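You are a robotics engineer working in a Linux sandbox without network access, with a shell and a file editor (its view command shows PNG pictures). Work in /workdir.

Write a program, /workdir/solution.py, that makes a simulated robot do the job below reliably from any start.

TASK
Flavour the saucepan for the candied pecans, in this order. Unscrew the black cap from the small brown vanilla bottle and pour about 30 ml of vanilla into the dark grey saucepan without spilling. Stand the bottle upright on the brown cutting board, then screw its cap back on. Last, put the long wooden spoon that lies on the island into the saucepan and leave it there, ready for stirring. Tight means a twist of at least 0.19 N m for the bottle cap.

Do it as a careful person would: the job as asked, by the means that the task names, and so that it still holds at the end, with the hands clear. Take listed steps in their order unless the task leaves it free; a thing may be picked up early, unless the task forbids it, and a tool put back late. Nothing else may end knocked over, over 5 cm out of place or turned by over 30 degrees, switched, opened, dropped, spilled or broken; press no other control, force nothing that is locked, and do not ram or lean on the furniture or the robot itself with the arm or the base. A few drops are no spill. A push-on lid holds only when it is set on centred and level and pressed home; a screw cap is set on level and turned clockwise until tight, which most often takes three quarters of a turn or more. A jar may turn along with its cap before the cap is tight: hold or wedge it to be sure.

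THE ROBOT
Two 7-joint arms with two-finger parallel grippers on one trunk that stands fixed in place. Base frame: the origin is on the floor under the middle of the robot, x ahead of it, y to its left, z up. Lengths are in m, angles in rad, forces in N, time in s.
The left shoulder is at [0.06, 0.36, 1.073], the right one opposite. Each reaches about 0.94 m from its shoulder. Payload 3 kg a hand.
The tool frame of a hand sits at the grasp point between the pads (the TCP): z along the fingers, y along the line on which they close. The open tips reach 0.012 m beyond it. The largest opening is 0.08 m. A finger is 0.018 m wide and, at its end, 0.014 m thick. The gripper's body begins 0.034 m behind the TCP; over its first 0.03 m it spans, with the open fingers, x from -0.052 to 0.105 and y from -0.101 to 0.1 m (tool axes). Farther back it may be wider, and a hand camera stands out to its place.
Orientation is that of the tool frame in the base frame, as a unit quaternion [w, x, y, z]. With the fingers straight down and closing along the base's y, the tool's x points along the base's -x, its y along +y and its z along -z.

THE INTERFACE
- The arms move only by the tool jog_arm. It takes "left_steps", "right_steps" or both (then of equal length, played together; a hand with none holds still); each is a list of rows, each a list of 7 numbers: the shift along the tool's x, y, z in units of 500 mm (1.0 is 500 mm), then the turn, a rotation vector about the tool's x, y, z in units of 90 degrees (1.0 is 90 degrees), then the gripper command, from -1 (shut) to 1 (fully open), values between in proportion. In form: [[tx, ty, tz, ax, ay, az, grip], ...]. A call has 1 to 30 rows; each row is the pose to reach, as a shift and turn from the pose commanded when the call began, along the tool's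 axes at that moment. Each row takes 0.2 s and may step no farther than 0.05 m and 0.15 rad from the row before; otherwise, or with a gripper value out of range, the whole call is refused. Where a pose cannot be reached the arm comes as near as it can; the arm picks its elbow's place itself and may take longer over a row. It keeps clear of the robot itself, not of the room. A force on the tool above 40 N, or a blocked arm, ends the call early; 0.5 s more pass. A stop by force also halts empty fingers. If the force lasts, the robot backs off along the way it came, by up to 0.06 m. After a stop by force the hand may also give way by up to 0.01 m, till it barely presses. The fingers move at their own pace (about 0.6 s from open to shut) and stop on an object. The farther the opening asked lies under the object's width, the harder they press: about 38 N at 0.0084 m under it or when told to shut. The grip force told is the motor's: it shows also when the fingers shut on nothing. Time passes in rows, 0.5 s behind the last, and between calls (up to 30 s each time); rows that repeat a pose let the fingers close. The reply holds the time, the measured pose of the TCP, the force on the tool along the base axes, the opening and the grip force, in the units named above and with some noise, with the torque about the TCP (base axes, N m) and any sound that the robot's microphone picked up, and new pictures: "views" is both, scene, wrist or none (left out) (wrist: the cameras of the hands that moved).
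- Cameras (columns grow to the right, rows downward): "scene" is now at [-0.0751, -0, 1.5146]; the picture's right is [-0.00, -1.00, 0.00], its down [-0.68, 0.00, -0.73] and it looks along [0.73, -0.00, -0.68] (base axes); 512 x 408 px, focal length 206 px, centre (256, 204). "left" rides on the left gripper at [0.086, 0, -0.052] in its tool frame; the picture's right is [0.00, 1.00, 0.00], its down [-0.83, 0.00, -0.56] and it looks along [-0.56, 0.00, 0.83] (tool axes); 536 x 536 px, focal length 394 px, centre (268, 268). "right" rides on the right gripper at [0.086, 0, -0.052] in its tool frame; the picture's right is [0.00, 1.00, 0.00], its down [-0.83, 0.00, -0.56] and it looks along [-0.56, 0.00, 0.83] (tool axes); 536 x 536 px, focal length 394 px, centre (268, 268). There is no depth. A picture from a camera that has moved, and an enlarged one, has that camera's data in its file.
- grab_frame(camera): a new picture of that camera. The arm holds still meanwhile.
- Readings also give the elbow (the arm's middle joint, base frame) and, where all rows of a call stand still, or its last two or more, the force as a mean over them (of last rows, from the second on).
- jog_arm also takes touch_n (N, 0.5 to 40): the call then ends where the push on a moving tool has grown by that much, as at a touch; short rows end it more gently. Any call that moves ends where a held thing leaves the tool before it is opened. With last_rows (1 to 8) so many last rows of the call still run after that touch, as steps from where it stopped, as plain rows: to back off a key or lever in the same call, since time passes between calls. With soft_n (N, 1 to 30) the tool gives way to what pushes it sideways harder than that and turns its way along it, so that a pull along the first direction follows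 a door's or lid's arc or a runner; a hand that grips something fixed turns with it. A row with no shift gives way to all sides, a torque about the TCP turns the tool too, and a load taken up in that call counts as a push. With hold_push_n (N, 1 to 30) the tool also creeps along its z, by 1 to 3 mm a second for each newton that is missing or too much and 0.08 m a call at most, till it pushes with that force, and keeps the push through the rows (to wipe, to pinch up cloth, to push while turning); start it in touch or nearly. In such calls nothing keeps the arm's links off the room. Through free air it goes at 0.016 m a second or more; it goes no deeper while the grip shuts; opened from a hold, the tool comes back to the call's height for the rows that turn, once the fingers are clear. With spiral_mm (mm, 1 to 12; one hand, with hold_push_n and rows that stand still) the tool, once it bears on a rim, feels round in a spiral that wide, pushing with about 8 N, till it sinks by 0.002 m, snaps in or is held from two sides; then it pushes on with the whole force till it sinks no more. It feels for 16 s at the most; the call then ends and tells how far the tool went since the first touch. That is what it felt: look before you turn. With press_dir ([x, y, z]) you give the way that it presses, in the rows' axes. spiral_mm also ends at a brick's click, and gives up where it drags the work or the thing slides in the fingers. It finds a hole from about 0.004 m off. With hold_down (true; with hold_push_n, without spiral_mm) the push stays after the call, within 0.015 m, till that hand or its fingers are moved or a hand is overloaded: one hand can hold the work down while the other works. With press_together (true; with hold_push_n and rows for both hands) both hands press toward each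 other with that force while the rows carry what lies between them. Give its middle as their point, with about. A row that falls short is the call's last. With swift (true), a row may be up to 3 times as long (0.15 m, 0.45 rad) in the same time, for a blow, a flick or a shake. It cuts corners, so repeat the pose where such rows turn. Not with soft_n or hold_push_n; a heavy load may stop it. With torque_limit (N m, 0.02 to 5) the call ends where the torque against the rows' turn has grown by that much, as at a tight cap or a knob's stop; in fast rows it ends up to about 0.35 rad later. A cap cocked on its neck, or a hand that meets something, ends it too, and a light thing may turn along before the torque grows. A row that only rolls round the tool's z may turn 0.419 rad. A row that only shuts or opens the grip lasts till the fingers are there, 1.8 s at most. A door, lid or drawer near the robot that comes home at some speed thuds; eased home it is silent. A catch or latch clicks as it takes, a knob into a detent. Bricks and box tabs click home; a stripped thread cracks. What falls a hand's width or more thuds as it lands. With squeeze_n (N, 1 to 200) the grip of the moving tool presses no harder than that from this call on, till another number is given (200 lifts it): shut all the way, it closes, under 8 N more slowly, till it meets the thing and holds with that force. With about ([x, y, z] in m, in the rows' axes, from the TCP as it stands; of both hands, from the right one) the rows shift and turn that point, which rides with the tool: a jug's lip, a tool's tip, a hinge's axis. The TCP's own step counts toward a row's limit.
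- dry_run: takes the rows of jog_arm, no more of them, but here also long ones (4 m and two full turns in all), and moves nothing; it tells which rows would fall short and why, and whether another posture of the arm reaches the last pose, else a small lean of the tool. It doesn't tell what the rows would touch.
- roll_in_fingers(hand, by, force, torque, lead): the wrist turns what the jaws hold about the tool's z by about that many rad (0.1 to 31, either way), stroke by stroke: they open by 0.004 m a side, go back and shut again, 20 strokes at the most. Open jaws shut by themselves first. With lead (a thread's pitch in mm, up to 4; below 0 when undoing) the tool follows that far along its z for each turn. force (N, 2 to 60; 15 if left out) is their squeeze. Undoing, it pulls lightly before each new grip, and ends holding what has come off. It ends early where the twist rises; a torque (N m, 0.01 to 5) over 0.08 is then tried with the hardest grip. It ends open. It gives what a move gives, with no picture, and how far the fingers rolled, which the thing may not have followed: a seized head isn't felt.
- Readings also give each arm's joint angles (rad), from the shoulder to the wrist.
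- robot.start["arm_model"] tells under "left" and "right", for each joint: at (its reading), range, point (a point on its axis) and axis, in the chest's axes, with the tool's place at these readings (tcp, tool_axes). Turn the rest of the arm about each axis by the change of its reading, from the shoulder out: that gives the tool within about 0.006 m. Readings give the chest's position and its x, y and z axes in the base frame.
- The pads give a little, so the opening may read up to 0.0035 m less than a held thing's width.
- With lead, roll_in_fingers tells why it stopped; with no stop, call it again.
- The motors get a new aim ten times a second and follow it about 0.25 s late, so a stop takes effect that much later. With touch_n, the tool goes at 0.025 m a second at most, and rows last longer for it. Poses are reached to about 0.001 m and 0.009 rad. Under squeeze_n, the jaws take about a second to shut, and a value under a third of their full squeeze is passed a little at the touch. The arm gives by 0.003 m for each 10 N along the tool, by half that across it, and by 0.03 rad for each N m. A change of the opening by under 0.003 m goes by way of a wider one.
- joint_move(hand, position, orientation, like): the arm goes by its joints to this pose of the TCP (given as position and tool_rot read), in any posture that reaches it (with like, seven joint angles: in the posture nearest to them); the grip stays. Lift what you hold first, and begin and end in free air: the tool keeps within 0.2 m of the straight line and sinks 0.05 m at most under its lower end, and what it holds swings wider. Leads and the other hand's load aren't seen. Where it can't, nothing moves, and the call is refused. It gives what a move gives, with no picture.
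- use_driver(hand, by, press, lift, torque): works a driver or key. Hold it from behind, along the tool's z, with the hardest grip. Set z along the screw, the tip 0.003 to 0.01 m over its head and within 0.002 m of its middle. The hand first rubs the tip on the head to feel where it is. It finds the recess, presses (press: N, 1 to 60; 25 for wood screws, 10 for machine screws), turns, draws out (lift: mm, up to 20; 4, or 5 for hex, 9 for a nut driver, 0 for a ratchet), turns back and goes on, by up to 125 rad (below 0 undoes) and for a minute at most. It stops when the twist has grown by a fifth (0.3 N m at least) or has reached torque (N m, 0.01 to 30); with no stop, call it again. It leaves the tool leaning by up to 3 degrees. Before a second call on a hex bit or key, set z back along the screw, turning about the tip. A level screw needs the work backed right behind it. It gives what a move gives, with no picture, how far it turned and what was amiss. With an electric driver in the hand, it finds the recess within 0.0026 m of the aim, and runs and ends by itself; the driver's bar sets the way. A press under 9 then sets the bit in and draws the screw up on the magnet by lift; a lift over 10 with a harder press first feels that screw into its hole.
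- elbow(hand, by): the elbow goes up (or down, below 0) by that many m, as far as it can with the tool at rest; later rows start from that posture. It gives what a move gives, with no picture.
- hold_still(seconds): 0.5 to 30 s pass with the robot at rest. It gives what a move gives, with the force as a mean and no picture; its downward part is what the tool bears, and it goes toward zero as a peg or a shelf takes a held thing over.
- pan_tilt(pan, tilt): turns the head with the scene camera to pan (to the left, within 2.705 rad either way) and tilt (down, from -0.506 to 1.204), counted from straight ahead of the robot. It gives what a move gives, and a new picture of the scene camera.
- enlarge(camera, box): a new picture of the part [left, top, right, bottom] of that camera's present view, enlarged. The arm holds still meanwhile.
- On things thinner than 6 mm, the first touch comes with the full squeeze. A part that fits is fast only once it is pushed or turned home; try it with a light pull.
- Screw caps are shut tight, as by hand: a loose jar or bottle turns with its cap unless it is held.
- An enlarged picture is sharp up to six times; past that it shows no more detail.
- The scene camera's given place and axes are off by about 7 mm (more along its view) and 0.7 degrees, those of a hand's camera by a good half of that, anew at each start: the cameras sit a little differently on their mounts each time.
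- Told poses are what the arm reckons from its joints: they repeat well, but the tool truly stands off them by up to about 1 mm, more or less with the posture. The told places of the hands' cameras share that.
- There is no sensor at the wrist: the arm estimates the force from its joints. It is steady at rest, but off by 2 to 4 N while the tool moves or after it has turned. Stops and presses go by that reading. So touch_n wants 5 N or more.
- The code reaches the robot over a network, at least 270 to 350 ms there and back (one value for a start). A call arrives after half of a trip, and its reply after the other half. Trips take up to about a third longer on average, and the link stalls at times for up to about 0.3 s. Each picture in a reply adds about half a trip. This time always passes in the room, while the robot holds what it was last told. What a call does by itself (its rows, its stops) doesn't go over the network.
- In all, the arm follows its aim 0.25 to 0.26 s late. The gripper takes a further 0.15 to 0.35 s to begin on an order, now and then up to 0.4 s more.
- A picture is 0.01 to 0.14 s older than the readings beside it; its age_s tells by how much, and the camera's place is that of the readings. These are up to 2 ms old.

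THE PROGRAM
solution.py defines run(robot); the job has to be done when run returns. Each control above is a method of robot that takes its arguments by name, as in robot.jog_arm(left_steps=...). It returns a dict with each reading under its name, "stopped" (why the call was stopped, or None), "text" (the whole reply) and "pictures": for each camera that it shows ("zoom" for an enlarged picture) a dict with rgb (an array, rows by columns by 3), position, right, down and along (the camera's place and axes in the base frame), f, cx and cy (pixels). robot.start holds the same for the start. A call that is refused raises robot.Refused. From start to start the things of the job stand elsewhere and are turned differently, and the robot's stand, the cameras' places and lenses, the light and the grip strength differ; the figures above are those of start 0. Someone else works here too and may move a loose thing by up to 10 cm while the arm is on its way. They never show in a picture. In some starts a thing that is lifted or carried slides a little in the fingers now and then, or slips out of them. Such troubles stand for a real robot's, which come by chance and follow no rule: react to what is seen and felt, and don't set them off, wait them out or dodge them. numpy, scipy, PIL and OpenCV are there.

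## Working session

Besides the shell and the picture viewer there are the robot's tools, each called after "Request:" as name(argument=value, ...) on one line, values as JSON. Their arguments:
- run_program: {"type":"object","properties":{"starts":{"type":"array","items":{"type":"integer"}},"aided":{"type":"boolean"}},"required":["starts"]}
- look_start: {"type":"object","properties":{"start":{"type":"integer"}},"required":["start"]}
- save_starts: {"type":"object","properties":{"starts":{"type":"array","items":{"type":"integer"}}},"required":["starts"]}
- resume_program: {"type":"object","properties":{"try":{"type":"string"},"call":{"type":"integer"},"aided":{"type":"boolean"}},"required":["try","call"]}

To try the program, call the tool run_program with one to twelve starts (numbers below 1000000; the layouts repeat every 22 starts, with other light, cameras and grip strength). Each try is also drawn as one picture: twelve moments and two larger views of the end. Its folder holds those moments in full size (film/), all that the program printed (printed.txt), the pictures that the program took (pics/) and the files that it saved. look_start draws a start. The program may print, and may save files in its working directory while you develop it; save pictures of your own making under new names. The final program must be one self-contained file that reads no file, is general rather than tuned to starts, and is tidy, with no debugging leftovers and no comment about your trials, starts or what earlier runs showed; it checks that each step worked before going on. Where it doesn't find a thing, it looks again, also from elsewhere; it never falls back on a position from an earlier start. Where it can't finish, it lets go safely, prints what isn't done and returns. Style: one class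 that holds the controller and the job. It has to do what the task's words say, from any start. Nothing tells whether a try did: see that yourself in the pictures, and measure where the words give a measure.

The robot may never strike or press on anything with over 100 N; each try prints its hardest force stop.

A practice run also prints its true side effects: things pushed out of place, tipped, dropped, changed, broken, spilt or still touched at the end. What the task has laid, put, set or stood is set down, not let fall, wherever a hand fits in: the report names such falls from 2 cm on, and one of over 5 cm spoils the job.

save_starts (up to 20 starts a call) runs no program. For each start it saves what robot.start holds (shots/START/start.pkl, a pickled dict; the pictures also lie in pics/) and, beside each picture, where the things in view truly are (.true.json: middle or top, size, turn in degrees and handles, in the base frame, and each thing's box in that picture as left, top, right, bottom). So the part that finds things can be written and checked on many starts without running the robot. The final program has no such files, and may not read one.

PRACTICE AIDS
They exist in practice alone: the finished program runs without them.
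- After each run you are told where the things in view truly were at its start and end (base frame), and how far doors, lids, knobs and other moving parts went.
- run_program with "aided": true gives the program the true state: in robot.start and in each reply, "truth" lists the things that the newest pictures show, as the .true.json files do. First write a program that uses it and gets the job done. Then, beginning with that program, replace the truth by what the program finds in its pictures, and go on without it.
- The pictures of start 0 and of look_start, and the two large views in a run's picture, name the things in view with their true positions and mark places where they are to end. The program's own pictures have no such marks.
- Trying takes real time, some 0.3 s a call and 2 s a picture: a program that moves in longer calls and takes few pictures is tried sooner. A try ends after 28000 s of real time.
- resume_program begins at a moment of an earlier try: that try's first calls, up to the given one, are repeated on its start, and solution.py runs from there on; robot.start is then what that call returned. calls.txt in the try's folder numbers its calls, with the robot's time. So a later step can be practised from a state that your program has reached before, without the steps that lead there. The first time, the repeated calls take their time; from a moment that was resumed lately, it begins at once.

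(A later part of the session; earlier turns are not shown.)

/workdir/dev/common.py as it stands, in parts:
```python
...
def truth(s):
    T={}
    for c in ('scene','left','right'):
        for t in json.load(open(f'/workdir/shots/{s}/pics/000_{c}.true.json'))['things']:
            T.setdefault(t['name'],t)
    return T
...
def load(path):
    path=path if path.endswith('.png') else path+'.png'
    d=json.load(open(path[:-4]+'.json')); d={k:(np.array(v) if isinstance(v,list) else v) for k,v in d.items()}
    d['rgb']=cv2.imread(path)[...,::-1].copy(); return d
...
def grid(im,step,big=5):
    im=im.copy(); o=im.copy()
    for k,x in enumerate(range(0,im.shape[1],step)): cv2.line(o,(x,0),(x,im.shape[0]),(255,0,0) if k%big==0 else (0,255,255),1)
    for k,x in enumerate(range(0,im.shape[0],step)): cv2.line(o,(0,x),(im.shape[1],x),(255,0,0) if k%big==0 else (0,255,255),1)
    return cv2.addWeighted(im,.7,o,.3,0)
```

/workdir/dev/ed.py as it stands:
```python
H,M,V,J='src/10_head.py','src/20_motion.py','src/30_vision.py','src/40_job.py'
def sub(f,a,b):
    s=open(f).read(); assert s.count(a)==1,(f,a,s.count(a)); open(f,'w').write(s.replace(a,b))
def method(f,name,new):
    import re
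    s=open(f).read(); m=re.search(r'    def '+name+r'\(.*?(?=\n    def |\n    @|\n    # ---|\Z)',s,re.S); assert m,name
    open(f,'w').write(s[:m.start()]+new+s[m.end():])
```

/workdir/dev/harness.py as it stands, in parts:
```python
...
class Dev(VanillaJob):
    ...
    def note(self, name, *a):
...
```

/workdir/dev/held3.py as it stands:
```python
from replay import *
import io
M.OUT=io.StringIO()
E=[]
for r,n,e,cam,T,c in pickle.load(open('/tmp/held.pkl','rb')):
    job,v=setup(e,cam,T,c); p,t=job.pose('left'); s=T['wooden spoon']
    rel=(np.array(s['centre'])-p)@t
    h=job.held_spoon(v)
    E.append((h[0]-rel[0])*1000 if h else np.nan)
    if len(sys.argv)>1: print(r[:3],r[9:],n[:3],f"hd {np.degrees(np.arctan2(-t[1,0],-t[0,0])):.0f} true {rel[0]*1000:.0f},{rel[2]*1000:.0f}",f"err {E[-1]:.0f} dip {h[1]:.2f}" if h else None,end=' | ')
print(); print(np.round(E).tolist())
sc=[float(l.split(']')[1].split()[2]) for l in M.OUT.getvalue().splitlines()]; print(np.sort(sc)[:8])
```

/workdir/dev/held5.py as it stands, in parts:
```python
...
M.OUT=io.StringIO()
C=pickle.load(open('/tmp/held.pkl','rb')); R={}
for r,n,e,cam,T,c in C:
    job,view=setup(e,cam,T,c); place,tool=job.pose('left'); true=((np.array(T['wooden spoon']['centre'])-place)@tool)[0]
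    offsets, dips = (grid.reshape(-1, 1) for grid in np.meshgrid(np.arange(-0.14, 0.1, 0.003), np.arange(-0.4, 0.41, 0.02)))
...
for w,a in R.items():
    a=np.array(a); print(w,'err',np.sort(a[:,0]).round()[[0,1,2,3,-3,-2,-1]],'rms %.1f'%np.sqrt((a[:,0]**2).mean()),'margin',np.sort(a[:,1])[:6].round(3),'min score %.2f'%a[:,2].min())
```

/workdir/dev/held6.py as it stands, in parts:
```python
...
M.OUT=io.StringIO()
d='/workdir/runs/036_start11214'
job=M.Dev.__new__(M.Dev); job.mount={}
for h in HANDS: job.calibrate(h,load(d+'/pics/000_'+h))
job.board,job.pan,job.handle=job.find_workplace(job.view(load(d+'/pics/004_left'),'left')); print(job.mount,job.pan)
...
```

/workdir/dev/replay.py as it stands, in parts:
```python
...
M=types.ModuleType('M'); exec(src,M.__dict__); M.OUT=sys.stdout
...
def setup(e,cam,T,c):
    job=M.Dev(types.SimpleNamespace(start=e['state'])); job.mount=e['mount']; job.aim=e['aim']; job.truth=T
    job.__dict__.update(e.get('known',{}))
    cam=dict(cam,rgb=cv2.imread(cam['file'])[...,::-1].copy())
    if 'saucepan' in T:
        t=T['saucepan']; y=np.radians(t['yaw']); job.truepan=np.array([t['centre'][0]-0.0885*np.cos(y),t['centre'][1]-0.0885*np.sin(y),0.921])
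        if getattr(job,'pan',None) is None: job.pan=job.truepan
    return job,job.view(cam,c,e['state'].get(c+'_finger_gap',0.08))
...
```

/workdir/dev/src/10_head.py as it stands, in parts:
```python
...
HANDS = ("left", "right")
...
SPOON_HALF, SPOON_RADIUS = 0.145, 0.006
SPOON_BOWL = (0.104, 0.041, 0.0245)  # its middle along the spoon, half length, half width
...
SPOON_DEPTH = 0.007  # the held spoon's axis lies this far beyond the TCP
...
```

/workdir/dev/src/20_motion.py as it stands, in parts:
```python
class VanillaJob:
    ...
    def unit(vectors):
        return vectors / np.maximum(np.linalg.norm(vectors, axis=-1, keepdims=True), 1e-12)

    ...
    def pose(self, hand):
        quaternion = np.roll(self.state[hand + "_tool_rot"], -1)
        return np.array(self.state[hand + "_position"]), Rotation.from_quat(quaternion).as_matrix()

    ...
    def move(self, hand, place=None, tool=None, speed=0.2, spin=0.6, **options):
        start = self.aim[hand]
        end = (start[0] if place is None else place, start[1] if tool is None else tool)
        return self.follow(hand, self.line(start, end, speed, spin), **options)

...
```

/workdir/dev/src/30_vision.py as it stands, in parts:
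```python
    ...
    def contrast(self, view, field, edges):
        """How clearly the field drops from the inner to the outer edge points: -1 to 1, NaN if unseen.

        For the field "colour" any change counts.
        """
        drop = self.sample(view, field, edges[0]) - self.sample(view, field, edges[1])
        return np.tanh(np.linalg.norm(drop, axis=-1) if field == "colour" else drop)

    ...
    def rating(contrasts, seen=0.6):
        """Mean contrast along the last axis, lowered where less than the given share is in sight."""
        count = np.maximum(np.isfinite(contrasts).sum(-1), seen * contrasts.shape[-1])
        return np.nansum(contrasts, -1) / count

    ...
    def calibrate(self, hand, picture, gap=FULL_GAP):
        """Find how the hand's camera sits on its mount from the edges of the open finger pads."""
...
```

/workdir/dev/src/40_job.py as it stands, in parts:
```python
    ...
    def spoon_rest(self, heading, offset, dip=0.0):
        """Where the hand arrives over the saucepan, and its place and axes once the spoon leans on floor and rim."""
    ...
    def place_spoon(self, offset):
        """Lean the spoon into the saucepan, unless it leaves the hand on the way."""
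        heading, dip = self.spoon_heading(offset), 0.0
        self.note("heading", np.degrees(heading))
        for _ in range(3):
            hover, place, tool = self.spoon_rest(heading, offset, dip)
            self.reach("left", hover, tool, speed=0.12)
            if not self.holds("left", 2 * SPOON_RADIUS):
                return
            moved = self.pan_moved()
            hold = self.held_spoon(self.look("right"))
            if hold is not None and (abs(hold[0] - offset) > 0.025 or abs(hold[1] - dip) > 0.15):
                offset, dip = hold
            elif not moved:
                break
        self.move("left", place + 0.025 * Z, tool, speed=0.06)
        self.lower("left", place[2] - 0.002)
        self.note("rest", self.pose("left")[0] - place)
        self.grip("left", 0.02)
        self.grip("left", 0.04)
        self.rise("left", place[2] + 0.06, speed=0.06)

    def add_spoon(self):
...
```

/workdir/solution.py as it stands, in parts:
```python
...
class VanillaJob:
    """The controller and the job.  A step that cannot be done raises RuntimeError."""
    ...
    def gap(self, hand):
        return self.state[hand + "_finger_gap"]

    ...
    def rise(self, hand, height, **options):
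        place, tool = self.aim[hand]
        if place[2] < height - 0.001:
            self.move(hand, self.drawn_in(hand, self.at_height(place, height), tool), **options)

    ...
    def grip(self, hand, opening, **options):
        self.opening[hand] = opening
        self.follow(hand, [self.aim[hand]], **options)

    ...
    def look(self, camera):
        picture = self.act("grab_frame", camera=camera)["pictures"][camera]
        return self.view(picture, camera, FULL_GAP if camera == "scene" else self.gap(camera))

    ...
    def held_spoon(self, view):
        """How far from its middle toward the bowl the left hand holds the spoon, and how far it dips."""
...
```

View /tmp/a.png

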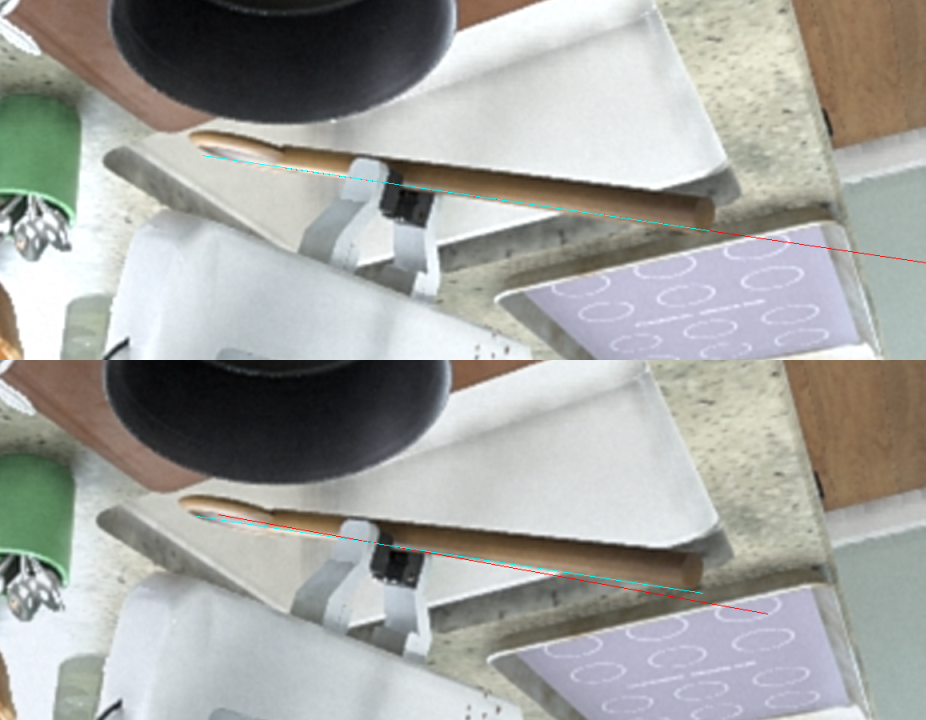

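```bash
cd /workdir/dev; cat > held7.py <<'EOF'
from replay import *
import io
M.OUT=io.StringIO()
def parts(self, view, middles, ways, width):
    middle, length, breadth = SPOON_BOWL
    along = np.linspace(-0.96, 0.94, 28)[:, None] * SPOON_HALF
    half = np.maximum(SPOON_RADIUS, breadth * np.sqrt(np.maximum(1 - ((along - middle) / length) ** 2, 0)))
    middles, ways = (vectors.reshape(-1, 1, 3) for vectors in np.broadcast_arrays(middles, ways))
    spine = middles + along * ways
    aside = self.unit(np.cross(ways, spine - view["origin"]))
    flat = (aside * self.unit(np.cross(ways, Z))).sum(-1, keepdims=True)
    radius = np.sqrt((half * flat) ** 2 + SPOON_RADIUS ** 2 * (1 - flat ** 2))
    L,R=(self.contrast(view,"yellow",[spine+s*(radius+m)*aside for m in (-width,width)]) for s in (-1,1))
    B,T=(self.contrast(view,"yellow",[middles+s*(SPOON_HALF+1.5*m)*ways for m in (-width,width)]) for s in (-1,1))
    return L,R,B,T
def cases():
    for r,n,e,cam,T,c in pickle.load(open('/tmp/held.pkl','rb')):
        job,view=setup(e,cam,T,c); place,tool=job.pose('left'); yield job,view,place,tool,((np.array(T['wooden spoon']['centre'])-place)@tool)[0]
    d='/workdir/runs/036_start11214'
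    job=M.Dev.__new__(M.Dev); job.mount={}
    for h in HANDS: job.calibrate(h,load(d+'/pics/000_'+h))
    job.pan=np.array([0.682,0.1759,0.921]); hover,place,tool=job.spoon_rest(np.radians(15),-0.01,0)
    yield job,job.view(load(d+'/pics/174_right'),'right',0.045),hover,tool,-0.01
rep=lambda a,n: np.repeat(a,n,1)
Res={}
for job,view,place,tool,true in cases():
    offsets, dips = (grid.reshape(-1, 1) for grid in np.meshgrid(np.arange(-0.14, 0.1, 0.003), np.arange(-0.4, 0.41, 0.02)))
    ways = np.sin(dips) * tool[:, 2] - np.cos(dips) * tool[:, 0]
    middles = place + SPOON_DEPTH * tool[:, 2] - offsets * ways
    aside = job.unit(np.cross(tool[:, 0], place - view["origin"]))
    P=[parts(job,view, middles + error * aside, ways, 0.004) for error in np.linspace(-0.008, 0.008, 9)]
    m=np.minimum
    V={'A44':lambda L,R,B,T:[L,R,rep(B,4),rep(T,4)],'A84':lambda L,R,B,T:[L,R,rep(B,8),rep(T,4)]}
    for a,b in ((4,4),(8,4),(12,4)):
        V[f'B{a}{b}']=lambda L,R,B,T,a=a,b=b:[L,R,rep(m(B,m(L,R)[:,:1]),a),rep(T,b)]
        V[f'C{a}{b}']=lambda L,R,B,T,a=a,b=b:[m(L,R),m(L,R),rep(m(B,m(L,R)[:,:1]),a),rep(T,b)]
        V[f'D{a}{b}']=lambda L,R,B,T,a=a,b=b:[L,R,rep(m(B,m(L,R)[:,:8].mean(1,keepdims=True)),a),rep(T,b)]
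    for w,f in V.items():
        s=np.max([job.rating(np.concatenate(f(*p),1),0.8) for p in P],0)
        far=np.abs(offsets[:,0]-true)>0.045
        Res.setdefault(w,[]).append(((offsets[s.argmax(),0]-true)*1000,s[~far].max()-s[far].max(),s.max()))
for w,a in Res.items():
    a=np.array(a); print(w,'err',np.sort(a[:,0]).round()[[0,1,2,3,-3,-2,-1]],'rms %.1f'%np.sqrt((a[:,0]**2).mean()),'margin',np.sort(a[:,1])[:6].round(3),'min score %.2f'%a[:,2].min(),'last',a[-1].round(3))
EOF
python3 held7.py
```

```text
A44 err [-22. -20. -20. -20.   4.   7.  74.] rms 14.4 margin [-0.007  0.012  0.018  0.032  0.043  0.052] min score 0.41 last [74.    -0.007  0.733]
A84 err [-17.  -7.  -6.  -5.  11.  15.  74.] rms 11.6 margin [-0.011  0.038  0.04   0.041  0.042  0.047] min score 0.39 last [74.    -0.011  0.733]
B44 err [-22. -20. -20. -20.   3.   4.  74.] rms 14.5 margin [-0.007  0.012  0.017  0.032  0.043  0.052] min score 0.40 last [74.    -0.007  0.733]
C44 err [-22. -20. -20. -19.  70.  70.  74.] rms 22.0 margin [-0.041 -0.033 -0.007 -0.003  0.016  0.017] min score 0.34 last [74.    -0.041  0.655]
D44 err [-22. -20. -20. -20.   3.   4.  74.] rms 14.5 margin [-0.007  0.012  0.018  0.032  0.05   0.052] min score 0.40 last [74.    -0.007  0.733]
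B84 err [-22. -20. -17. -17.   7.   7.  74.] rms 13.0 margin [-0.023  0.017  0.037  0.038  0.038  0.039] min score 0.37 last [74.    -0.023  0.733]
C84 err [-17. -17. -15. -11.  52.  55.  74.] rms 16.1 margin [-0.029 -0.007 -0.005  0.015  0.018  0.018] min score 0.32 last [74.    -0.029  0.655]
D84 err [-20. -17. -17. -16.   7.  11.  74.] rms 12.6 margin [-0.028  0.029  0.038  0.04   0.042  0.053] min score 0.37 last [74.    -0.028  0.733]
B124 err [-129.  -17.   -7.   -6.    6.    7.    7.] rms 18.9 margin [-0.017  0.003  0.019  0.025  0.036  0.045] min score 0.35 last [5.    0.003 0.722]
C124 err [-7. -5. -5. -5.  7.  7.  7.] rms 3.7 margin [0.002 0.013 0.035 0.052 0.055 0.061] min score 0.30 last [5.    0.002 0.642]
D124 err [-9. -7. -6. -5. 13. 15. 65.] rms 10.4 margin [-0.011  0.001  0.019  0.044  0.045  0.047] min score 0.35 last [65.    -0.011  0.718]
```

```bash
cd /workdir/dev; sed -i 's/np.concatenate(f(\*p),1),0.8)/np.concatenate(f(*p),1),1.0)/' held7.py; python3 held7.py
```

```text
A44 err [-22. -20. -20. -20.   3.   4.   7.] rms 10.2 margin [0.043 0.063 0.067 0.071 0.075 0.076] min score 0.41 last [-19.      0.075   0.726]
A84 err [-17.  -7.  -7.  -6.  11.  15.  20.] rms 5.6 margin [0.041 0.047 0.058 0.069 0.071 0.076] min score 0.39 last [20.     0.109  0.722]
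B44 err [-22. -20. -20. -20.   3.   3.   4.] rms 10.3 margin [0.043 0.063 0.067 0.07  0.075 0.082] min score 0.40 last [-19.      0.075   0.726]
C44 err [-22. -20. -20. -20.   3.   4.   4.] rms 10.1 margin [0.034 0.036 0.05  0.051 0.071 0.084] min score 0.34 last [-19.      0.034   0.614]
D44 err [-22. -20. -20. -20.   2.   3.   4.] rms 10.3 margin [0.05  0.063 0.065 0.067 0.072 0.075] min score 0.40 last [-19.      0.075   0.726]
B84 err [-22. -20. -17. -17.   6.   7.   7.] rms 7.6 margin [0.038 0.039 0.068 0.076 0.076 0.079] min score 0.37 last [5.    0.098 0.71 ]
C84 err [-20. -17. -17. -15.   6.   7.   7.] rms 6.3 margin [0.053 0.059 0.08  0.082 0.083 0.096] min score 0.32 last [5.    0.08  0.626]
D84 err [-20. -17. -17. -16.   6.   7.  11.] rms 7.0 margin [0.044 0.053 0.065 0.069 0.074 0.076] min score 0.37 last [2.    0.092 0.705]
B124 err [-129.  -17.   -7.   -7.    6.    7.    7.] rms 19.0 margin [-0.017  0.019  0.025  0.036  0.055  0.064] min score 0.35 last [5.    0.123 0.722]
C124 err [-7. -6. -5. -5.  7.  7.  7.] rms 3.8 margin [0.079 0.085 0.093 0.096 0.098 0.103] min score 0.30 last [5.    0.126 0.642]
D124 err [-9. -7. -7. -6. 11. 13. 15.] rms 4.9 margin [0.001 0.019 0.026 0.036 0.044 0.045] min score 0.35 last [5.    0.109 0.708]
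```

```bash
cd /workdir/dev; PYTHONPATH=. python3 - <<'EOF'
from ed import *
method(V,'rate_spoons','''    def spoon_contrasts(self, view, middles, ways, width):
        """Contrasts along both sides and at both ends of the spoon, at any slope, for each middle and direction."""
        middle, length, breadth = SPOON_BOWL
        along = np.linspace(-0.96, 0.94, 28)[:, None] * SPOON_HALF
        half = np.maximum(SPOON_RADIUS, breadth * np.sqrt(np.maximum(1 - ((along - middle) / length) ** 2, 0)))
        middles, ways = (vectors.reshape(-1, 1, 3) for vectors in np.broadcast_arrays(middles, ways))
        spine = middles + along * ways
        aside = self.unit(np.cross(ways, spine - view["origin"]))
        flat = (aside * self.unit(np.cross(ways, Z))).sum(-1, keepdims=True)
        radius = np.sqrt((half * flat) ** 2 + SPOON_RADIUS ** 2 * (1 - flat ** 2))
        parts = ((spine, radius, aside, width), (middles, SPOON_HALF, ways, 1.5 * width))
        return [self.contrast(view, "yellow", [start + sign * (span + side * margin) * out for side in (-1, 1)])
                for start, span, out, margin in parts for sign in (-1, 1)]

    def rate_spoons(self, view, middles, ways, width, seen=0.8):
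        left, right, butt, tip = self.spoon_contrasts(view, middles, ways, width)
        return self.rating(np.hstack([left, right] + 4 * [butt, tip]), seen)
''')
method(V,'held_spoon','''    def held_spoon(self, view):
        """How far from its middle toward the bowl the left hand holds the spoon, and how far it dips; or None."""
        place, tool = self.pose("left")
        offsets, dips = (grid.reshape(-1, 1) for grid in np.meshgrid(np.arange(-0.14, 0.1, 0.003),
                                                                     np.arange(-0.4, 0.41, 0.02)))
        ways = np.sin(dips) * tool[:, 2] - np.cos(dips) * tool[:, 0]
        middles = place + SPOON_DEPTH * tool[:, 2] - offsets * ways
        aside = self.unit(np.cross(tool[:, 0], place - view["origin"]))

        def rate(error):
            left, right, butt, tip = self.spoon_contrasts(view, middles + error * aside, ways, 0.004)
            both = np.minimum(left, right)  # an edge in the background stands out to one side only
            return self.rating(np.hstack([both] + 6 * [np.minimum(butt, both[:, :1])] + 2 * [tip]), 1.0)

        scores = np.max([rate(error) for error in np.linspace(-0.008, 0.008, 9)], 0)
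        best = scores.argmax()
        self.note("spoon", middles[best], offsets[best], dips[best], scores[best])
        return (offsets[best, 0], dips[best, 0]) if scores[best] > 0.25 else None
''')
EOF
sed -i '$d' held3.py; python3 held3.py; python3 - <<'EOF'
import sys; sys.path.insert(0,'/workdir/dev'); sys.path.insert(0,'/workdir/runs/032_start100')
from replay import *
import solution as S, time
r,n,e,cam,T,c=pickle.load(open('/tmp/held.pkl','rb'))[-1]
job,v=setup(e,cam,T,c); old=S.VanillaJob.__new__(S.VanillaJob)
rng=np.random.default_rng(0); m=job.pan+rng.normal(0,.1,(500,3)); w=job.unit(rng.normal(size=(500,3)))
print('same as before:',np.abs(job.rate_spoons(v,m,w,.004)-old.rate_spoons(v,m,w,.004)).max())
EOF
cat > x7.py <<'EOF'
class T(Dev):
    def see(self, what):
        self.look("right"); t = self.truth["saucepan"]; s = self.truth["wooden spoon"]; y = np.radians(t["yaw"])
        c = np.array(t["centre"]) - 0.0885 * np.array([np.cos(y), np.sin(y), 0])
        print(what, "pan", c[:2], t["yaw"], t["tilt"], "tcp", self.pose("left")[0], "F", self.state["left_wrist_force"], "gap", self.gap("left"), "spoon", s["centre"])
    def run(self):
        self.opening = {"left": 0, "right": 0.045}
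        self.see("low")
        for g in (0.02, 0.026, 0.032, 0.04):
            self.grip("left", g); self.see(g)
        self.rise("left", self.aim["left"][0][2] + 0.06, speed=0.06); self.see("up")
JOB = T
EOF
./build x7.py
```

```text
[-5.0, -3.0, -2.0, -4.0, 6.0, 4.0, -1.0, -1.0, -5.0, 7.0, -3.0, -7.0, -1.0, 7.0, 3.0, -3.0, -1.0, 2.0, -1.0, -3.0, 3.0, -1.0, 1.0, -3.0, -2.0, -2.0, 3.0, -3.0, -6.0, -4.0, -5.0, 2.0, -2.0, 1.0, -3.0, 7.0, 3.0, 0.0, -1.0, 5.0, -1.0, -3.0, -2.0, -1.0, 7.0, 6.0, 3.0, -5.0]
same as before: 2.9802322387695312e-08
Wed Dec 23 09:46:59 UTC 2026
```

Request:
resume_program(try="032_start108", call=118, aided=true)

```text
start 108: the program ran to its end; ended at 290 s after 11 calls; force stops 0; side effects: none; picture: runs/037_start108/film.png
truly, at the start (base frame, m): vanilla bottle middle [0.69, -0.271, 0.982], turned 78.0 degrees; saucepan middle [0.798, 0.089, 0.988], turned -80.0 degrees; cutting board top [0.822, 0.106, 0.921], turned 90.0 degrees; wooden spoon middle [0.578, 0.291, 0.921], turned -95.0 degrees; bottle cap middle [0.69, -0.271, 1.044], turned 78.0 degrees
truly, at the end (base frame, m): vanilla bottle middle [0.718, -0.023, 0.988], turned 77.0 degrees; saucepan middle [0.799, 0.092, 0.988], turned -78.0 degrees; cutting board top [0.822, 0.106, 0.921], turned 90.0 degrees; wooden spoon middle [0.777, 0.228, 0.993], turned -88.0 degrees; cutting board middle [0.822, 0.106, 0.918], turned 89.0 degrees; bottle cap middle [0.718, -0.023, 1.05], turned 135.0 degrees; teaspoon middle [0.945, 0.085, 0.956], turned -77.0 degrees; tasting spoon middle [1.057, 0.259, 0.971], turned 101.0 degrees; tasting spoon middle [1.064, 0.248, 0.972], turned -112.0 degrees; patterned bowl middle [0.946, 0.039, 0.946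], turned 100.0 degrees; tasting spoon middle [1.06, 0.262, 0.971], turned 52.0 degrees; tasting spoon middle [1.066, 0.252, 0.971], turned -63.0 degrees; green mug middle [1.062, 0.24, 0.958], turned -84.0 degrees; tasting spoon middle [1.066, 0.26, 0.972], turned -6.0 degrees
truly, parts that move: island top drawer slides from 0 (shut) to 390 (open) mm: 0 at the start, 0 to 0 on the way, 0 at the end
low pan [0.7826 0.1762] -80.0 0 tcp [0.7811 0.2431 1.0119] F [0.4, 0.5, 2.8] gap 0.0105 spoon [0.781, 0.235, 0.997]
0.02 pan [0.7826 0.1762] -80.0 0 tcp [0.7806 0.2435 1.0098] F [1.8, 0.3, -0.2] gap 0.0205 spoon [0.781, 0.235, 0.997]
0.026 pan [0.7811 0.1769] -79.0 0 tcp [0.7807 0.2434 1.0099] F [0.9, 0.8, -0.1] gap 0.0265 spoon [0.779, 0.227, 0.993]
0.032 pan [0.7806 0.1776] -78.0 0 tcp [0.7806 0.2434 1.0099] F [0.7, 0.6, -1.2] gap 0.0325 spoon [0.777, 0.228, 0.993]
0.04 pan [0.7806 0.1786] -78.0 0 tcp [0.7808 0.2429 1.0105] F [1.3, -0.8, 0.8] gap 0.0406 spoon [0.777, 0.228, 0.993]
up pan [0.7806 0.1786] -78.0 0 tcp [0.7806 0.2432 1.0704] F [1.7, 0.0, -1.1] gap 0.0406 spoon [0.777, 0.228, 0.993]
```

```bash
cd /workdir/dev; PYTHONPATH=. python3 - <<'EOF'
from ed import *
sub(J,'''        self.grip("left", 0.02)
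        self.grip("left", 0.04)
''','''        self.grip("left", 0.02)
        self.move("left", self.aim["left"][0] + 0.006 * Z, speed=0.03)  # the tips open clear of the rim
        self.grip("left", 0.04)
''')
EOF
python3 - <<'EOF'
s=open('x7.py').read()
s=s.replace('''        for g in (0.02, 0.026, 0.032, 0.04):
            self.grip("left", g); self.see(g)
''','''        self.grip("left", 0.02); self.see(0.02)
        self.move("left", self.aim["left"][0] + 0.006 * Z, speed=0.03); self.see("lift")
        self.grip("left", 0.04); self.see(0.04)
''')
open('x7.py','w').write(s)
EOF
./build x7.py
```

```text
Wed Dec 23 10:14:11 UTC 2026
```

Request:
resume_program(try="032_start108", call=118, aided=true)

```text
start 108: the program ran to its end; ended at 288 s after 9 calls; force stops 0; side effects: none; picture: runs/038_start108/film.png
truly, at the start (base frame, m): vanilla bottle middle [0.69, -0.271, 0.982], turned 78.0 degrees; saucepan middle [0.798, 0.089, 0.988], turned -80.0 degrees; cutting board top [0.822, 0.106, 0.921], turned 90.0 degrees; wooden spoon middle [0.578, 0.291, 0.921], turned -95.0 degrees; bottle cap middle [0.69, -0.271, 1.044], turned 78.0 degrees
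truly, at the end (base frame, m): vanilla bottle middle [0.718, -0.023, 0.988], turned 77.0 degrees; saucepan middle [0.798, 0.089, 0.988], turned -80.0 degrees; cutting board top [0.822, 0.106, 0.921], turned 90.0 degrees; wooden spoon middle [0.781, 0.235, 0.997], turned -90.0 degrees; cutting board middle [0.822, 0.106, 0.918], turned 89.0 degrees; bottle cap middle [0.718, -0.023, 1.05], turned 135.0 degrees; teaspoon middle [0.945, 0.085, 0.956], turned -77.0 degrees; tasting spoon middle [1.057, 0.259, 0.971], turned 101.0 degrees; tasting spoon middle [1.064, 0.248, 0.972], turned -112.0 degrees; patterned bowl middle [0.946, 0.039, 0.946], turned 100.0 degrees; tasting spoon middle [1.06, 0.262, 0.971], turned 52.0 degrees; tasting spoon middle [1.066, 0.252, 0.971], turned -63.0 degrees; green mug middle [1.062, 0.24, 0.958], turned -84.0 degrees; tasting spoon middle [1.066, 0.26, 0.972], turned -6.0 degrees
truly, parts that move: island top drawer slides from 0 (shut) to 390 (open) mm: 0 at the start, 0 to 0 on the way, 0 at the end
low pan [0.7826 0.1762] -80.0 0 tcp [0.7811 0.2431 1.0119] F [0.4, 0.5, 2.8] gap 0.0105 spoon [0.781, 0.235, 0.997]
0.02 pan [0.7826 0.1762] -80.0 0 tcp [0.7809 0.2434 1.01  ] F [1.5, 0.9, -0.2] gap 0.0204 spoon [0.781, 0.235, 0.997]
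lift pan [0.7826 0.1762] -80.0 0 tcp [0.7808 0.2435 1.0169] F [0.9, 1.3, -0.8] gap 0.0205 spoon [0.781, 0.235, 0.997]
0.04 pan [0.7826 0.1762] -80.0 0 tcp [0.7809 0.2435 1.0164] F [0.6, 0.6, -1.4] gap 0.0406 spoon [0.781, 0.235, 0.997]
up pan [0.7826 0.1762] -80.0 0 tcp [0.7806 0.2432 1.076 ] F [0.8, -0.1, -0.9] gap 0.0406 spoon [0.781, 0.235, 0.997]
```

```bash
cd /workdir/dev; ./build
```

```text
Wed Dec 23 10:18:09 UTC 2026
```

Request:
run_program(starts=[13440,11214,118], aided=true)

```text
start 13440: the program ran to its end; ended at 294 s after 127 calls; force stops 0; side effects: none; picture: runs/039_start13440/film.png
truly, at the start (base frame, m): vanilla bottle middle [0.69, -0.271, 0.982], turned 78.0 degrees; saucepan middle [0.798, 0.089, 0.988], turned -80.0 degrees; cutting board top [0.822, 0.106, 0.921], turned 90.0 degrees; wooden spoon middle [0.578, 0.291, 0.921], turned -95.0 degrees; bottle cap middle [0.69, -0.271, 1.044], turned 78.0 degrees; cutting board middle [0.822, 0.106, 0.918], turned 89.0 degrees
truly, at the end (base frame, m): vanilla bottle middle [0.722, -0.025, 0.988], turned 77.0 degrees; saucepan middle [0.798, 0.089, 0.988], turned -80.0 degrees; cutting board top [0.822, 0.106, 0.921], turned 90.0 degrees; wooden spoon middle [0.785, 0.232, 0.996], turned -90.0 degrees; bottle cap middle [0.722, -0.025, 1.05], turned 135.0 degrees
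truly, parts that move: island top drawer slides from 0 (shut) to 390 (open) mm: 0 at the start, 0 to 0 on the way, 0 at the end

start 11214: the program ran to its end; ended at 297 s after 126 calls; force stops 0; side effects: none; picture: runs/039_start11214/film.png
truly, at the start (base frame, m): vanilla bottle middle [0.497, -0.072, 0.982], turned -80.0 degrees; saucepan middle [0.698, 0.089, 0.988], turned -80.0 degrees; cutting board top [0.722, 0.106, 0.921], turned 90.0 degrees; wooden spoon middle [0.5, 0.13, 0.921], turned 90.0 degrees; bottle cap middle [0.497, -0.072, 1.044], turned -80.0 degrees
truly, at the end (base frame, m): vanilla bottle middle [0.619, -0.025, 0.988], turned -79.0 degrees; saucepan middle [0.698, 0.089, 0.988], turned -80.0 degrees; cutting board top [0.722, 0.106, 0.921], turned 90.0 degrees; wooden spoon middle [0.63, 0.164, 0.995], turned 14.0 degrees; bottle cap middle [0.619, -0.025, 1.05], turned -24.0 degrees
truly, parts that move: island top drawer slides from 0 (shut) to 390 (open) mm: 0 at the start, 0 to 0 on the way, 0 at the end

start 118: the program ran to its end; ended at 355 s after 149 calls; force stops 0; side effects: none; picture: runs/039_start118/film.png
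truly, at the start (base frame, m): vanilla bottle middle [0.698, -0.15, 0.982], turned 142.0 degrees; saucepan middle [0.798, 0.139, 0.988], turned -80.0 degrees; cutting board top [0.822, 0.156, 0.921], turned 90.0 degrees; wooden spoon middle [0.593, 0.223, 0.921], turned 88.0 degrees; bottle cap middle [0.698, -0.15, 1.044], turned 142.0 degrees; bag of pecans middle [0.66, -0.365, 0.97]
truly, at the end (base frame, m): vanilla bottle middle [0.705, 0.017, 0.988], turned 144.0 degrees; saucepan middle [0.798, 0.139, 0.988], turned -80.0 degrees; cutting board top [0.822, 0.156, 0.921], turned 90.0 degrees; wooden spoon middle [0.73, 0.217, 0.994], turned 14.0 degrees; bottle cap middle [0.705, 0.017, 1.05], turned -160.0 degrees
truly, parts that move: island top drawer slides from 0 (shut) to 390 (open) mm: 0 at the start, 0 to 0 on the way, 0 at the end
```

```bash
cd /workdir/dev; grep -m9 "^\[\|# pan\|# cap" ../runs/039_start13440/dev.txt | cut -c1-130; grep "# cap\|# pan" ../runs/039_start13440/dev.txt | sed 's/.*# \([a-z]*\).*ERR/\1/' | tr '\n' ';'; echo; ./sum 39 | cut -c1-260; cat sum | head -30
```

```text
[1] t=2.3 w=4(+4.3) jog_arm {'right_steps': 8} p=[0.4604, -0.3602, 1.3236] gap=0.0801 F=[1.0, 0.0, 2.0] Tz=0.02 q=[0.171, -0.433, 
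[2] t=4.3 w=8(+2.8) jog_arm {'right_steps': 1} p=[0.4603, -0.3601, 1.3236] gap=0.0601 F=[1.2, 0.0, 1.9] Tz=-0.03 q=[0.171, -0.433,
[3] t=6.4 w=11(+3.1) jog_arm {'right_steps': 6} p=[0.4606, -0.36, 1.2937] gap=0.0601 F=[-0.9, 0.3, -0.4] Tz=0.11 q=[0.241, -0.463,
[4] t=6.4 w=13(+1.4) grab_frame {'camera': 'right'}
[5] t=9.2 w=17(+3.4) jog_arm {'left_steps': 5} p=[0.6445, 0.1035, 1.2932] gap=0.0801 F=[-1.8, 0.4, 0.1] Tz=0.02 q=[0.29, 0.227, 0.
[6] t=9.2 w=18(+1.2) grab_frame {'camera': 'left'}
   # pan [0.7851 0.1761 0.921 ] [0.2741 0.3026 0.6974 0.7025] ERR [ 2.5 -0. ]
[7] t=14.8 w=24(+5.4) joint_move {'hand': 'left'} p=[0.6033, 0.1252, 1.1651] gap=0.0801 F=[2.0, 2.1, -1.0] Tz=-0.27 q=[0.415, -0.1
[8] t=16.8 w=26(+2.3) jog_arm {'left_steps': 6} p=[0.6035, 0.1242, 1.0091] gap=0.0801 F=[0.6, 2.2, -1.1] Tz=-0.26 q=[0.433, 0.133,
pan [ 2.5 -0. ];cap [ 0.5 -0.4 -0.5];cap [ 1.2 -0.7 -0.5];pan [-1.5  1.5];pan [-1.   1.5];cap [ 0.  -0.  -0.5];pan [-1.5  1. ];pan [-2.   1.5];
039_start118 149 screw_c[106]stopped in row 3 (right hand): it sank and bears again, or is held from two sides; the com 
039_start11214 126  
039_start13440 127  
#!/usr/bin/env python3
import sys,re,glob,os
for d in sorted(glob.glob(f'/workdir/runs/{int(sys.argv[1]):03d}_*'),key=lambda d:int(d.split('start')[-1])):
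    ev=[];step='';n=0
    for l in open(d+'/dev.txt'):
        m=re.match(r'\[(\d+)\]',l)
        if m: n=int(m.group(1))
        if 'STEP' in l: step=l.split()[2][:7]
        if m:
            if 'left the tool' in l: ev.append(f'{step}[{n}]SLIP')
            elif 'stopped' in l and not any(k in l for k in('as much as was asked','twist at the wrist rose')): ev.append(f'{step}[{n}]'+l[l.index('stopped'):][:90].strip())
            if 'heard' in l: ev.append(f'{step}[{n}]'+l[l.index('heard'):].split()[1])
        elif '# short' in l and 'None' in l: ev.append(f'{step}[{n}]'+l.strip()[2:-4])
        elif any('# '+k in l for k in sys.argv[2:]): ev.append(f'[{n}]'+l.strip()[2:])
    print(d.split('/')[-1],n,' '.join(ev),open(d+'/printed.txt').read().strip()[-200:])
```

```bash
cd /workdir/dev; grep -n "STEP" ../runs/039_start118/dev.txt | tr '\n' ' '; echo; ./ev 039_start118 36 62 | cut -c1-170; ./ev 039_start118 98 114 | cut -c1-200
```

```text
1:   # STEP survey  13:   # STEP fetch_bottle  69:   # STEP open_bottle  88:   # STEP pour  186:   # STEP stand_bottle  195:   # STEP screw_cap  222:   # STEP add_spoon  
[36] t=92.1 jog_arm {right_steps: 15} p=[0.7091,0.0167,1.0719] gap=0.03 F=[-0.3,-3.1,-3.7] Tz=0.06
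[37] t=95.2 jog_arm {right_steps: 11,touch_n: 7} p=[0.7094,0.0161,1.0525] gap=0.03 F=[-1.1,1.2,0.6] Tz=-0.15
[38] t=97.2 jog_arm {left_steps: 6} p=[0.6391,0.0168,0.9988] gap=0.0799 F=[-7.3,1.7,3.8] Tz=-0.29
[39] t=99.8 jog_arm {left_steps: 9} p=[0.7095,0.0169,0.9788] gap=0.0799 F=[-7.8,1.5,4.4] Tz=-0.35
[40] t=101.8 jog_arm {left_steps: 1} p=[0.7089,0.0163,0.979] gap=0.0594 F=[-5.6,-1.5,4.4] Tz=-0.34
   # STEP open_bottle
[41] t=104.0 jog_arm {right_steps: 1} p=[0.7089,0.017,1.0528] gap=0.0419 F=[-0.1,2.6,0.0] Tz=-0.21
[42] t=106.7 jog_arm {right_steps: 9} p=[0.7092,0.0166,1.0517] gap=0.0419 F=[0.3,3.4,-0.2] Tz=-0.11
[43] t=108.6 jog_arm {right_steps: 1} p=[0.7092,0.0165,1.0516] gap=0.0298 F=[0.6,3.2,0.8] Tz=-0.12
[44] t=112.6 jog_arm {right_steps: 16} p=[0.7085,0.0181,1.0529] gap=0.0298 F=[0.6,3.1,-1.1] Tz=0.02
[45] t=114.9 jog_arm {right_steps: 1} p=[0.7087,0.0185,1.0528] gap=0.0419 F=[-0.5,0.1,-0.5] Tz=-0.04
[46] t=119.0 jog_arm {right_steps: 16} p=[0.7092,0.0164,1.0532] gap=0.0419 F=[-0.8,3.2,0.7] Tz=-0.11
[47] t=120.9 jog_arm {right_steps: 1} p=[0.7092,0.0164,1.053] gap=0.0295 F=[-0.7,3.3,1.4] Tz=-0.11
[48] t=124.9 jog_arm {right_steps: 16} p=[0.7091,0.0181,1.0543] gap=0.0295 F=[0.0,3.4,-0.2] Tz=-0.08
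[49] t=126.5 jog_arm {right_steps: 1} p=[0.7095,0.0164,1.0538] gap=0.0414 F=[-1.2,0.6,0.2] Tz=-0.04
[50] t=130.7 jog_arm {right_steps: 16} p=[0.7092,0.0165,1.0537] gap=0.0414 F=[0.5,3.4,1.5] Tz=-0.03
[51] t=132.6 jog_arm {right_steps: 1} p=[0.7093,0.0166,1.054] gap=0.0297 F=[-0.4,3.7,1.5] Tz=-0.04
[52] t=136.8 jog_arm {right_steps: 16} p=[0.709,0.0181,1.055] gap=0.0297 F=[-0.8,2.8,-2.0] Tz=-0.14
[53] t=139.2 jog_arm {right_steps: 8,touch_n: 12} p=[0.709,0.0167,1.071] gap=0.0297 F=[1.2,-0.2,-0.1] Tz=0.01
[54] t=140.8 jog_arm {right_steps: 4} p=[0.7091,0.0164,1.0943] gap=0.0297 F=[-0.4,0.5,-0.1] Tz=0.01
[55] t=140.8 grab_frame {camera: left}
      true: bottle [0.709,0.018,0.988] y142 t0 | pan [0.798,0.139,0.988] y-80 t0 | spoon [0.593,0.223,0.921] y88 t0 | cap [0.709,0.014,1.093] y110 t0
   # neck [0.7107 0.0167 1.0542] 0.9626 [ 0.0002 -0.0008 -0.0008] ERR [ 1.7 -1.3 -0.8]
[56] t=143.5 jog_arm {right_steps: 6} p=[0.6867,0.004,1.1649] gap=0.0297 F=[-0.7,2.4,-0.1] Tz=0.11
   # STEP pour
[57] t=145.6 jog_arm {right_steps: 6} p=[0.6214,-0.0222,1.304] gap=0.0297 F=[0.4,2.2,0.9] Tz=0.13
[58] t=145.6 grab_frame {camera: right}
      true: bottle [0.709,0.017,0.988] y142 t0 | pan [0.798,0.139,0.988] y-80 t0 | spoon [0.593,0.223,0.921] y88 t0 | cap [0.621,-0.024,1.302] y116 t25
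   # pan [0.7798 0.226  0.921 ] [0.274  0.3481 0.3647 0.7265] ERR [-2.9 -0.2]
[59] t=148.9 jog_arm {left_steps: 10} p=[0.709,0.0169,1.1067] gap=0.0594 F=[-6.4,0.9,-1.1] Tz=-0.34
[60] t=148.9 grab_frame {camera: left}
      true: bottle [0.709,0.017,1.116] y142 t0 | pan [0.798,0.139,0.988] y-80 t0 | spoon [0.593,0.223,0.921] y88 t0 | cap [0.622,-0.024,1.302] y116 t25
   # neck [0.7101 0.0164 1.1824] 0.974 [-0.0005 -0.0008 -0.0005] ERR [ 1.1 -0.6 -0.6]
[61] t=154.2 jog_arm {left_steps: 19} p=[0.7572,0.2742,1.1267] gap=0.0591 F=[-5.9,-0.6,-0.3] Tz=-0.33
[62] t=154.2 grab_frame {camera: left}
      true: bottle [0.755,0.273,1.133] y175 t0 | pan [0.798,0.139,0.988] y-80 t0 | spoon [0.593,0.223,0.921] y88 t0 | cap [0.622,-0.024,1.302] y116 t25
   # neck [0.7579 0.2732 1.1987] 0.8946 [-0.0005 -0.0005 -0.0043] ERR [ 2.9  0.2 -1.3]
[98] t=226.6 jog_arm {left_steps: 1} p=[0.7094,0.0172,0.9822] gap=0.0799 F=[1.1,-0.9,-1.6] Tz=0.18
[99] t=227.6 jog_arm {left_steps: 1} p=[0.7094,0.017,0.9782] gap=0.0799 F=[0.8,-0.6,-0.2] Tz=0.16
[100] t=229.6 jog_arm {left_steps: 1} p=[0.7095,0.0172,0.9785] gap=0.0594 F=[0.6,-0.8,-0.3] Tz=0.16
   # STEP screw_cap
[101] t=229.6 grab_frame {camera: left}
      true: bottle [0.706,0.018,0.988] y144 t0 | pan [0.798,0.139,0.988] y-80 t0 | spoon [0.593,0.223,0.921] y88 t0 | cap [0.622,-0.024,1.302] y116 t25
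   # neck [0.707  0.0171 1.0542] 0.9767 [-0.0038 -0.0003 -0.0005] ERR [ 1.  -0.9 -0.8]
[102] t=232.8 jog_arm {right_steps: 8} p=[0.7047,0.0162,1.0987] gap=0.0295 F=[-0.4,-0.9,2.9] Tz=0.44
[103] t=234.4 jog_arm {right_steps: 4} p=[0.7046,0.0161,1.0726] gap=0.0295 F=[1.8,1.0,3.5] Tz=0.18
[104] t=236.8 jog_arm {right_steps: 11,touch_n: 7} p=[0.7045,0.016,1.0652] gap=0.0295 F=[-0.4,-1.6,0.7] Tz=-0.16 stopped in row 8 (right hand): the force on the tool changed by as much as was asked; 
[105] t=238.5 jog_arm {right_steps: 8,touch_n: 7} p=[0.7043,0.0161,1.0653] gap=0.0295 F=[0.5,0.9,0.6] Tz=-0.01 stopped in row 4 (right hand): the force on the tool changed by as much as was asked; 
[106] t=244.7 jog_arm {right_steps: 3,hold_push_n: 8,spiral_mm: 5} p=[0.7059,0.0199,1.0545] gap=0.0295 F=[-1.6,0.7,1.6] Tz=0.16 the right tool went since the first touch: [0.0016,0.0035,-0.0105] stopp
   # seat [ 0.0004  0.0025 -0.0003]
[107] t=252.2 roll_in_fingers {hand: right,by: 1.9,force: 38,torque: 0.38,lead: 3.0} p=[0.7058,0.0177,1.0536] gap=0.0456 F=[1.3,4.6,1.4] Tz=-0.03 fingers rolled: 1.902 strokes: 2
[108] t=256.2 jog_arm {right_steps: 16} p=[0.7057,0.0196,1.0532] gap=0.0456 F=[-0.4,3.2,-1.7] Tz=0.08
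[109] t=263.9 roll_in_fingers {hand: right,by: 1.9,force: 38,torque: 0.38,lead: 3.0} p=[0.7055,0.0171,1.0524] gap=0.0455 F=[1.9,6.0,1.2] Tz=-0.01 fingers rolled: 1.902 strokes: 2
[110] t=268.0 jog_arm {right_steps: 16} p=[0.7055,0.0202,1.0526] gap=0.0455 F=[0.6,3.8,-0.6] Tz=-0.02
[111] t=283.1 roll_in_fingers {hand: right,by: 1.9,force: 38,torque: 0.38,lead: 3.0} p=[0.7057,0.0187,1.0515] gap=0.0456 F=[-0.5,3.0,-0.2] Tz=0.11 fingers rolled: 0.733 strokes: 2 stopped: the twist a
   # tight 4.537
[112] t=285.2 jog_arm {right_steps: 6} p=[0.7049,0.0184,1.1181] gap=0.0456 F=[-0.6,2.8,-1.9] Tz=0.15
[113] t=286.6 jog_arm {left_steps: 1} p=[0.7091,0.0167,0.9785] gap=0.0652 F=[1.4,-0.9,-2.1] Tz=0.05
[114] t=287.8 jog_arm {left_steps: 1} p=[0.7091,0.0168,0.9785] gap=0.0799 F=[1.3,-0.9,-2.3] Tz=0.05
```

```bash
cd /workdir/dev; ./ev 039_start118 5 35 | sed 's/| pan[^|]*//; s/| spoon[^|]*//; s/Tz=.*//' | cut -c1-150
```

```text
[5] t=13.0 jog_arm {left_steps: 6} p=[0.5891,0.1667,1.0091] gap=0.0799 F=[-7.2,1.7,4.5] 
[6] t=16.3 jog_arm {right_steps: 12} p=[0.7126,-0.15,1.1523] gap=0.0601 F=[-1.2,-1.0,0.7] 
[7] t=16.3 grab_frame {camera: right}
      true: bottle [0.698,-0.15,0.982] y142 t0 | cap [0.698,-0.15,1.044] y142 t0
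   # cap [ 0.6989 -0.1492  1.052 ] 0.9097 0.1791 ERR [ 0.9  0.8 -0.5]
[8] t=19.0 jog_arm {right_steps: 6} p=[0.6989,-0.1491,1.0869] gap=0.0601 F=[0.0,-1.0,2.3] 
[9] t=19.0 grab_frame {camera: right}
      true: bottle [0.698,-0.15,0.982] y142 t0 | cap [0.698,-0.15,1.044] y142 t0
   # cap [ 0.6985 -0.1494  1.052 ] 0.8684 0.1529 ERR [ 0.5  0.5 -0.5]
[10] t=22.1 jog_arm {right_steps: 7} p=[0.6981,-0.15,1.0456] gap=0.0601 F=[0.3,1.1,1.4] 
[11] t=23.5 jog_arm {right_steps: 1} p=[0.6981,-0.1498,1.0459] gap=0.0298 F=[0.5,0.8,1.2] 
[12] t=25.6 jog_arm {right_steps: 6} p=[0.698,-0.1503,1.0723] gap=0.0 F=[0.1,-0.2,-1.0] 
[13] t=27.2 jog_arm {right_steps: 1} p=[0.6979,-0.1502,1.0718] gap=0.0601 F=[0.1,0.7,-0.5] 
[14] t=29.1 jog_arm {right_steps: 5} p=[0.6982,-0.1504,1.1648] gap=0.0601 F=[1.0,0.4,0.4] 
[15] t=31.5 jog_arm {right_steps: 8} p=[0.5222,-0.15,1.2931] gap=0.0601 F=[-0.3,-0.6,-0.8] 
[16] t=31.5 grab_frame {camera: right}
      true: bottle [0.698,-0.153,0.982] y142 t0 | cap [0.698,-0.153,1.044] y142 t0
   # bottle [ 0.6945 -0.1515  0.915 ] [0.2725 0.2771 0.3185 0.3873 0.4533 0.9127] ERR [-3.5  1.5  0. ]
   # fallen [ 0.695  -0.151   0.9835] [0. 0. 1.] 1.1733 0.8998 0.7363 ERR [-3.   2.   1.5]
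[17] t=44.9 jog_arm {right_steps: 8} p=[0.7124,-0.1514,1.1526] gap=0.0601 F=[0.3,-1.4,0.9] 
[18] t=44.9 grab_frame {camera: right}
      true: bottle [0.698,-0.153,0.982] y142 t0 | cap [0.698,-0.153,1.044] y142 t0
   # cap [ 0.6982 -0.1522  1.052 ] 0.9074 0.1383 ERR [ 0.2  0.8 -0.5]
[19] t=47.6 jog_arm {right_steps: 6} p=[0.6979,-0.1529,1.087] gap=0.0601 F=[1.6,0.5,0.3] 
[20] t=47.6 grab_frame {camera: right}
      true: bottle [0.698,-0.153,0.982] y142 t0 | cap [0.698,-0.153,1.044] y142 t0
   # cap [ 0.6986 -0.1525  1.052 ] 0.8789 0.1511 ERR [ 0.7  0.5 -0.5]
[21] t=50.7 jog_arm {right_steps: 7} p=[0.6986,-0.153,1.0452] gap=0.0601 F=[-0.5,-0.4,2.5] 
[22] t=52.6 jog_arm {right_steps: 1} p=[0.6984,-0.1529,1.0457] gap=0.0298 F=[-0.5,-0.1,1.4] 
[23] t=54.8 jog_arm {right_steps: 6} p=[0.6987,-0.1533,1.072] gap=0.0 F=[0.6,-1.3,0.7] 
[24] t=56.9 jog_arm {right_steps: 1} p=[0.6986,-0.1533,1.0718] gap=0.0598 F=[0.8,0.5,0.1] 
[25] t=58.8 jog_arm {right_steps: 5} p=[0.6982,-0.1537,1.1645] gap=0.0598 F=[0.4,-1.3,-0.2] 
[26] t=61.2 jog_arm {right_steps: 8} p=[0.5229,-0.153,1.2927] gap=0.0598 F=[1.5,0.1,-0.5] 
[27] t=61.2 grab_frame {camera: right}
      true: bottle [0.698,-0.154,0.982] y142 t0 | cap [0.698,-0.154,1.044] y142 t0
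   # bottle [ 0.6926 -0.1515  0.915 ] [0.2974 0.307  0.3176 0.3808 0.4668 0.9152] ERR [-5.3  2.5  0. ]
   # fallen [ 0.6949 -0.1525  0.9835] [0. 0. 1.] 1.1714 0.8965 0.8177 ERR [-3.1  1.5  1.5]
[28] t=74.3 jog_arm {right_steps: 8} p=[0.7124,-0.1535,1.1521] gap=0.0598 F=[0.5,-1.1,1.6] 
[29] t=74.3 grab_frame {camera: right}
      true: bottle [0.698,-0.154,0.982] y142 t0 | cap [0.698,-0.154,1.044] y142 t0
   # cap [ 0.6981 -0.1537  1.052 ] 0.8886 0.1923 ERR [ 0.1  0.3 -0.5]
[30] t=77.1 jog_arm {right_steps: 6} p=[0.6977,-0.1546,1.0868] gap=0.0598 F=[-0.3,-2.1,1.0] 
[31] t=77.1 grab_frame {camera: right}
      true: bottle [0.698,-0.154,0.982] y142 t0 | cap [0.698,-0.154,1.044] y142 t0
   # cap [ 0.6982 -0.1536  1.052 ] 0.8867 0.1356 ERR [ 0.2  0.4 -0.5]
[32] t=80.2 jog_arm {right_steps: 7} p=[0.6983,-0.1542,1.0458] gap=0.0598 F=[0.3,0.1,2.1] 
[33] t=82.3 jog_arm {right_steps: 1} p=[0.6983,-0.154,1.0462] gap=0.03 F=[0.4,0.4,1.3] 
[34] t=84.4 jog_arm {right_steps: 6} p=[0.6977,-0.1544,1.0717] gap=0.03 F=[-0.4,-0.4,-4.5] 
[35] t=88.2 jog_arm {right_steps: 15} p=[0.7031,-0.0684,1.072] gap=0.03 F=[1.4,-0.4,-2.9] 
```

```bash
cd /workdir/dev; ./build final; awk 'length>120' ../solution.py; grep -c "note\|dev.txt\|truth\|open(" ../solution.py; md5sum ../solution.py
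```

```text
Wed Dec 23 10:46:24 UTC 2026
0
b24af09eb65f034fb7e8e2e23180a433  ../solution.py
```

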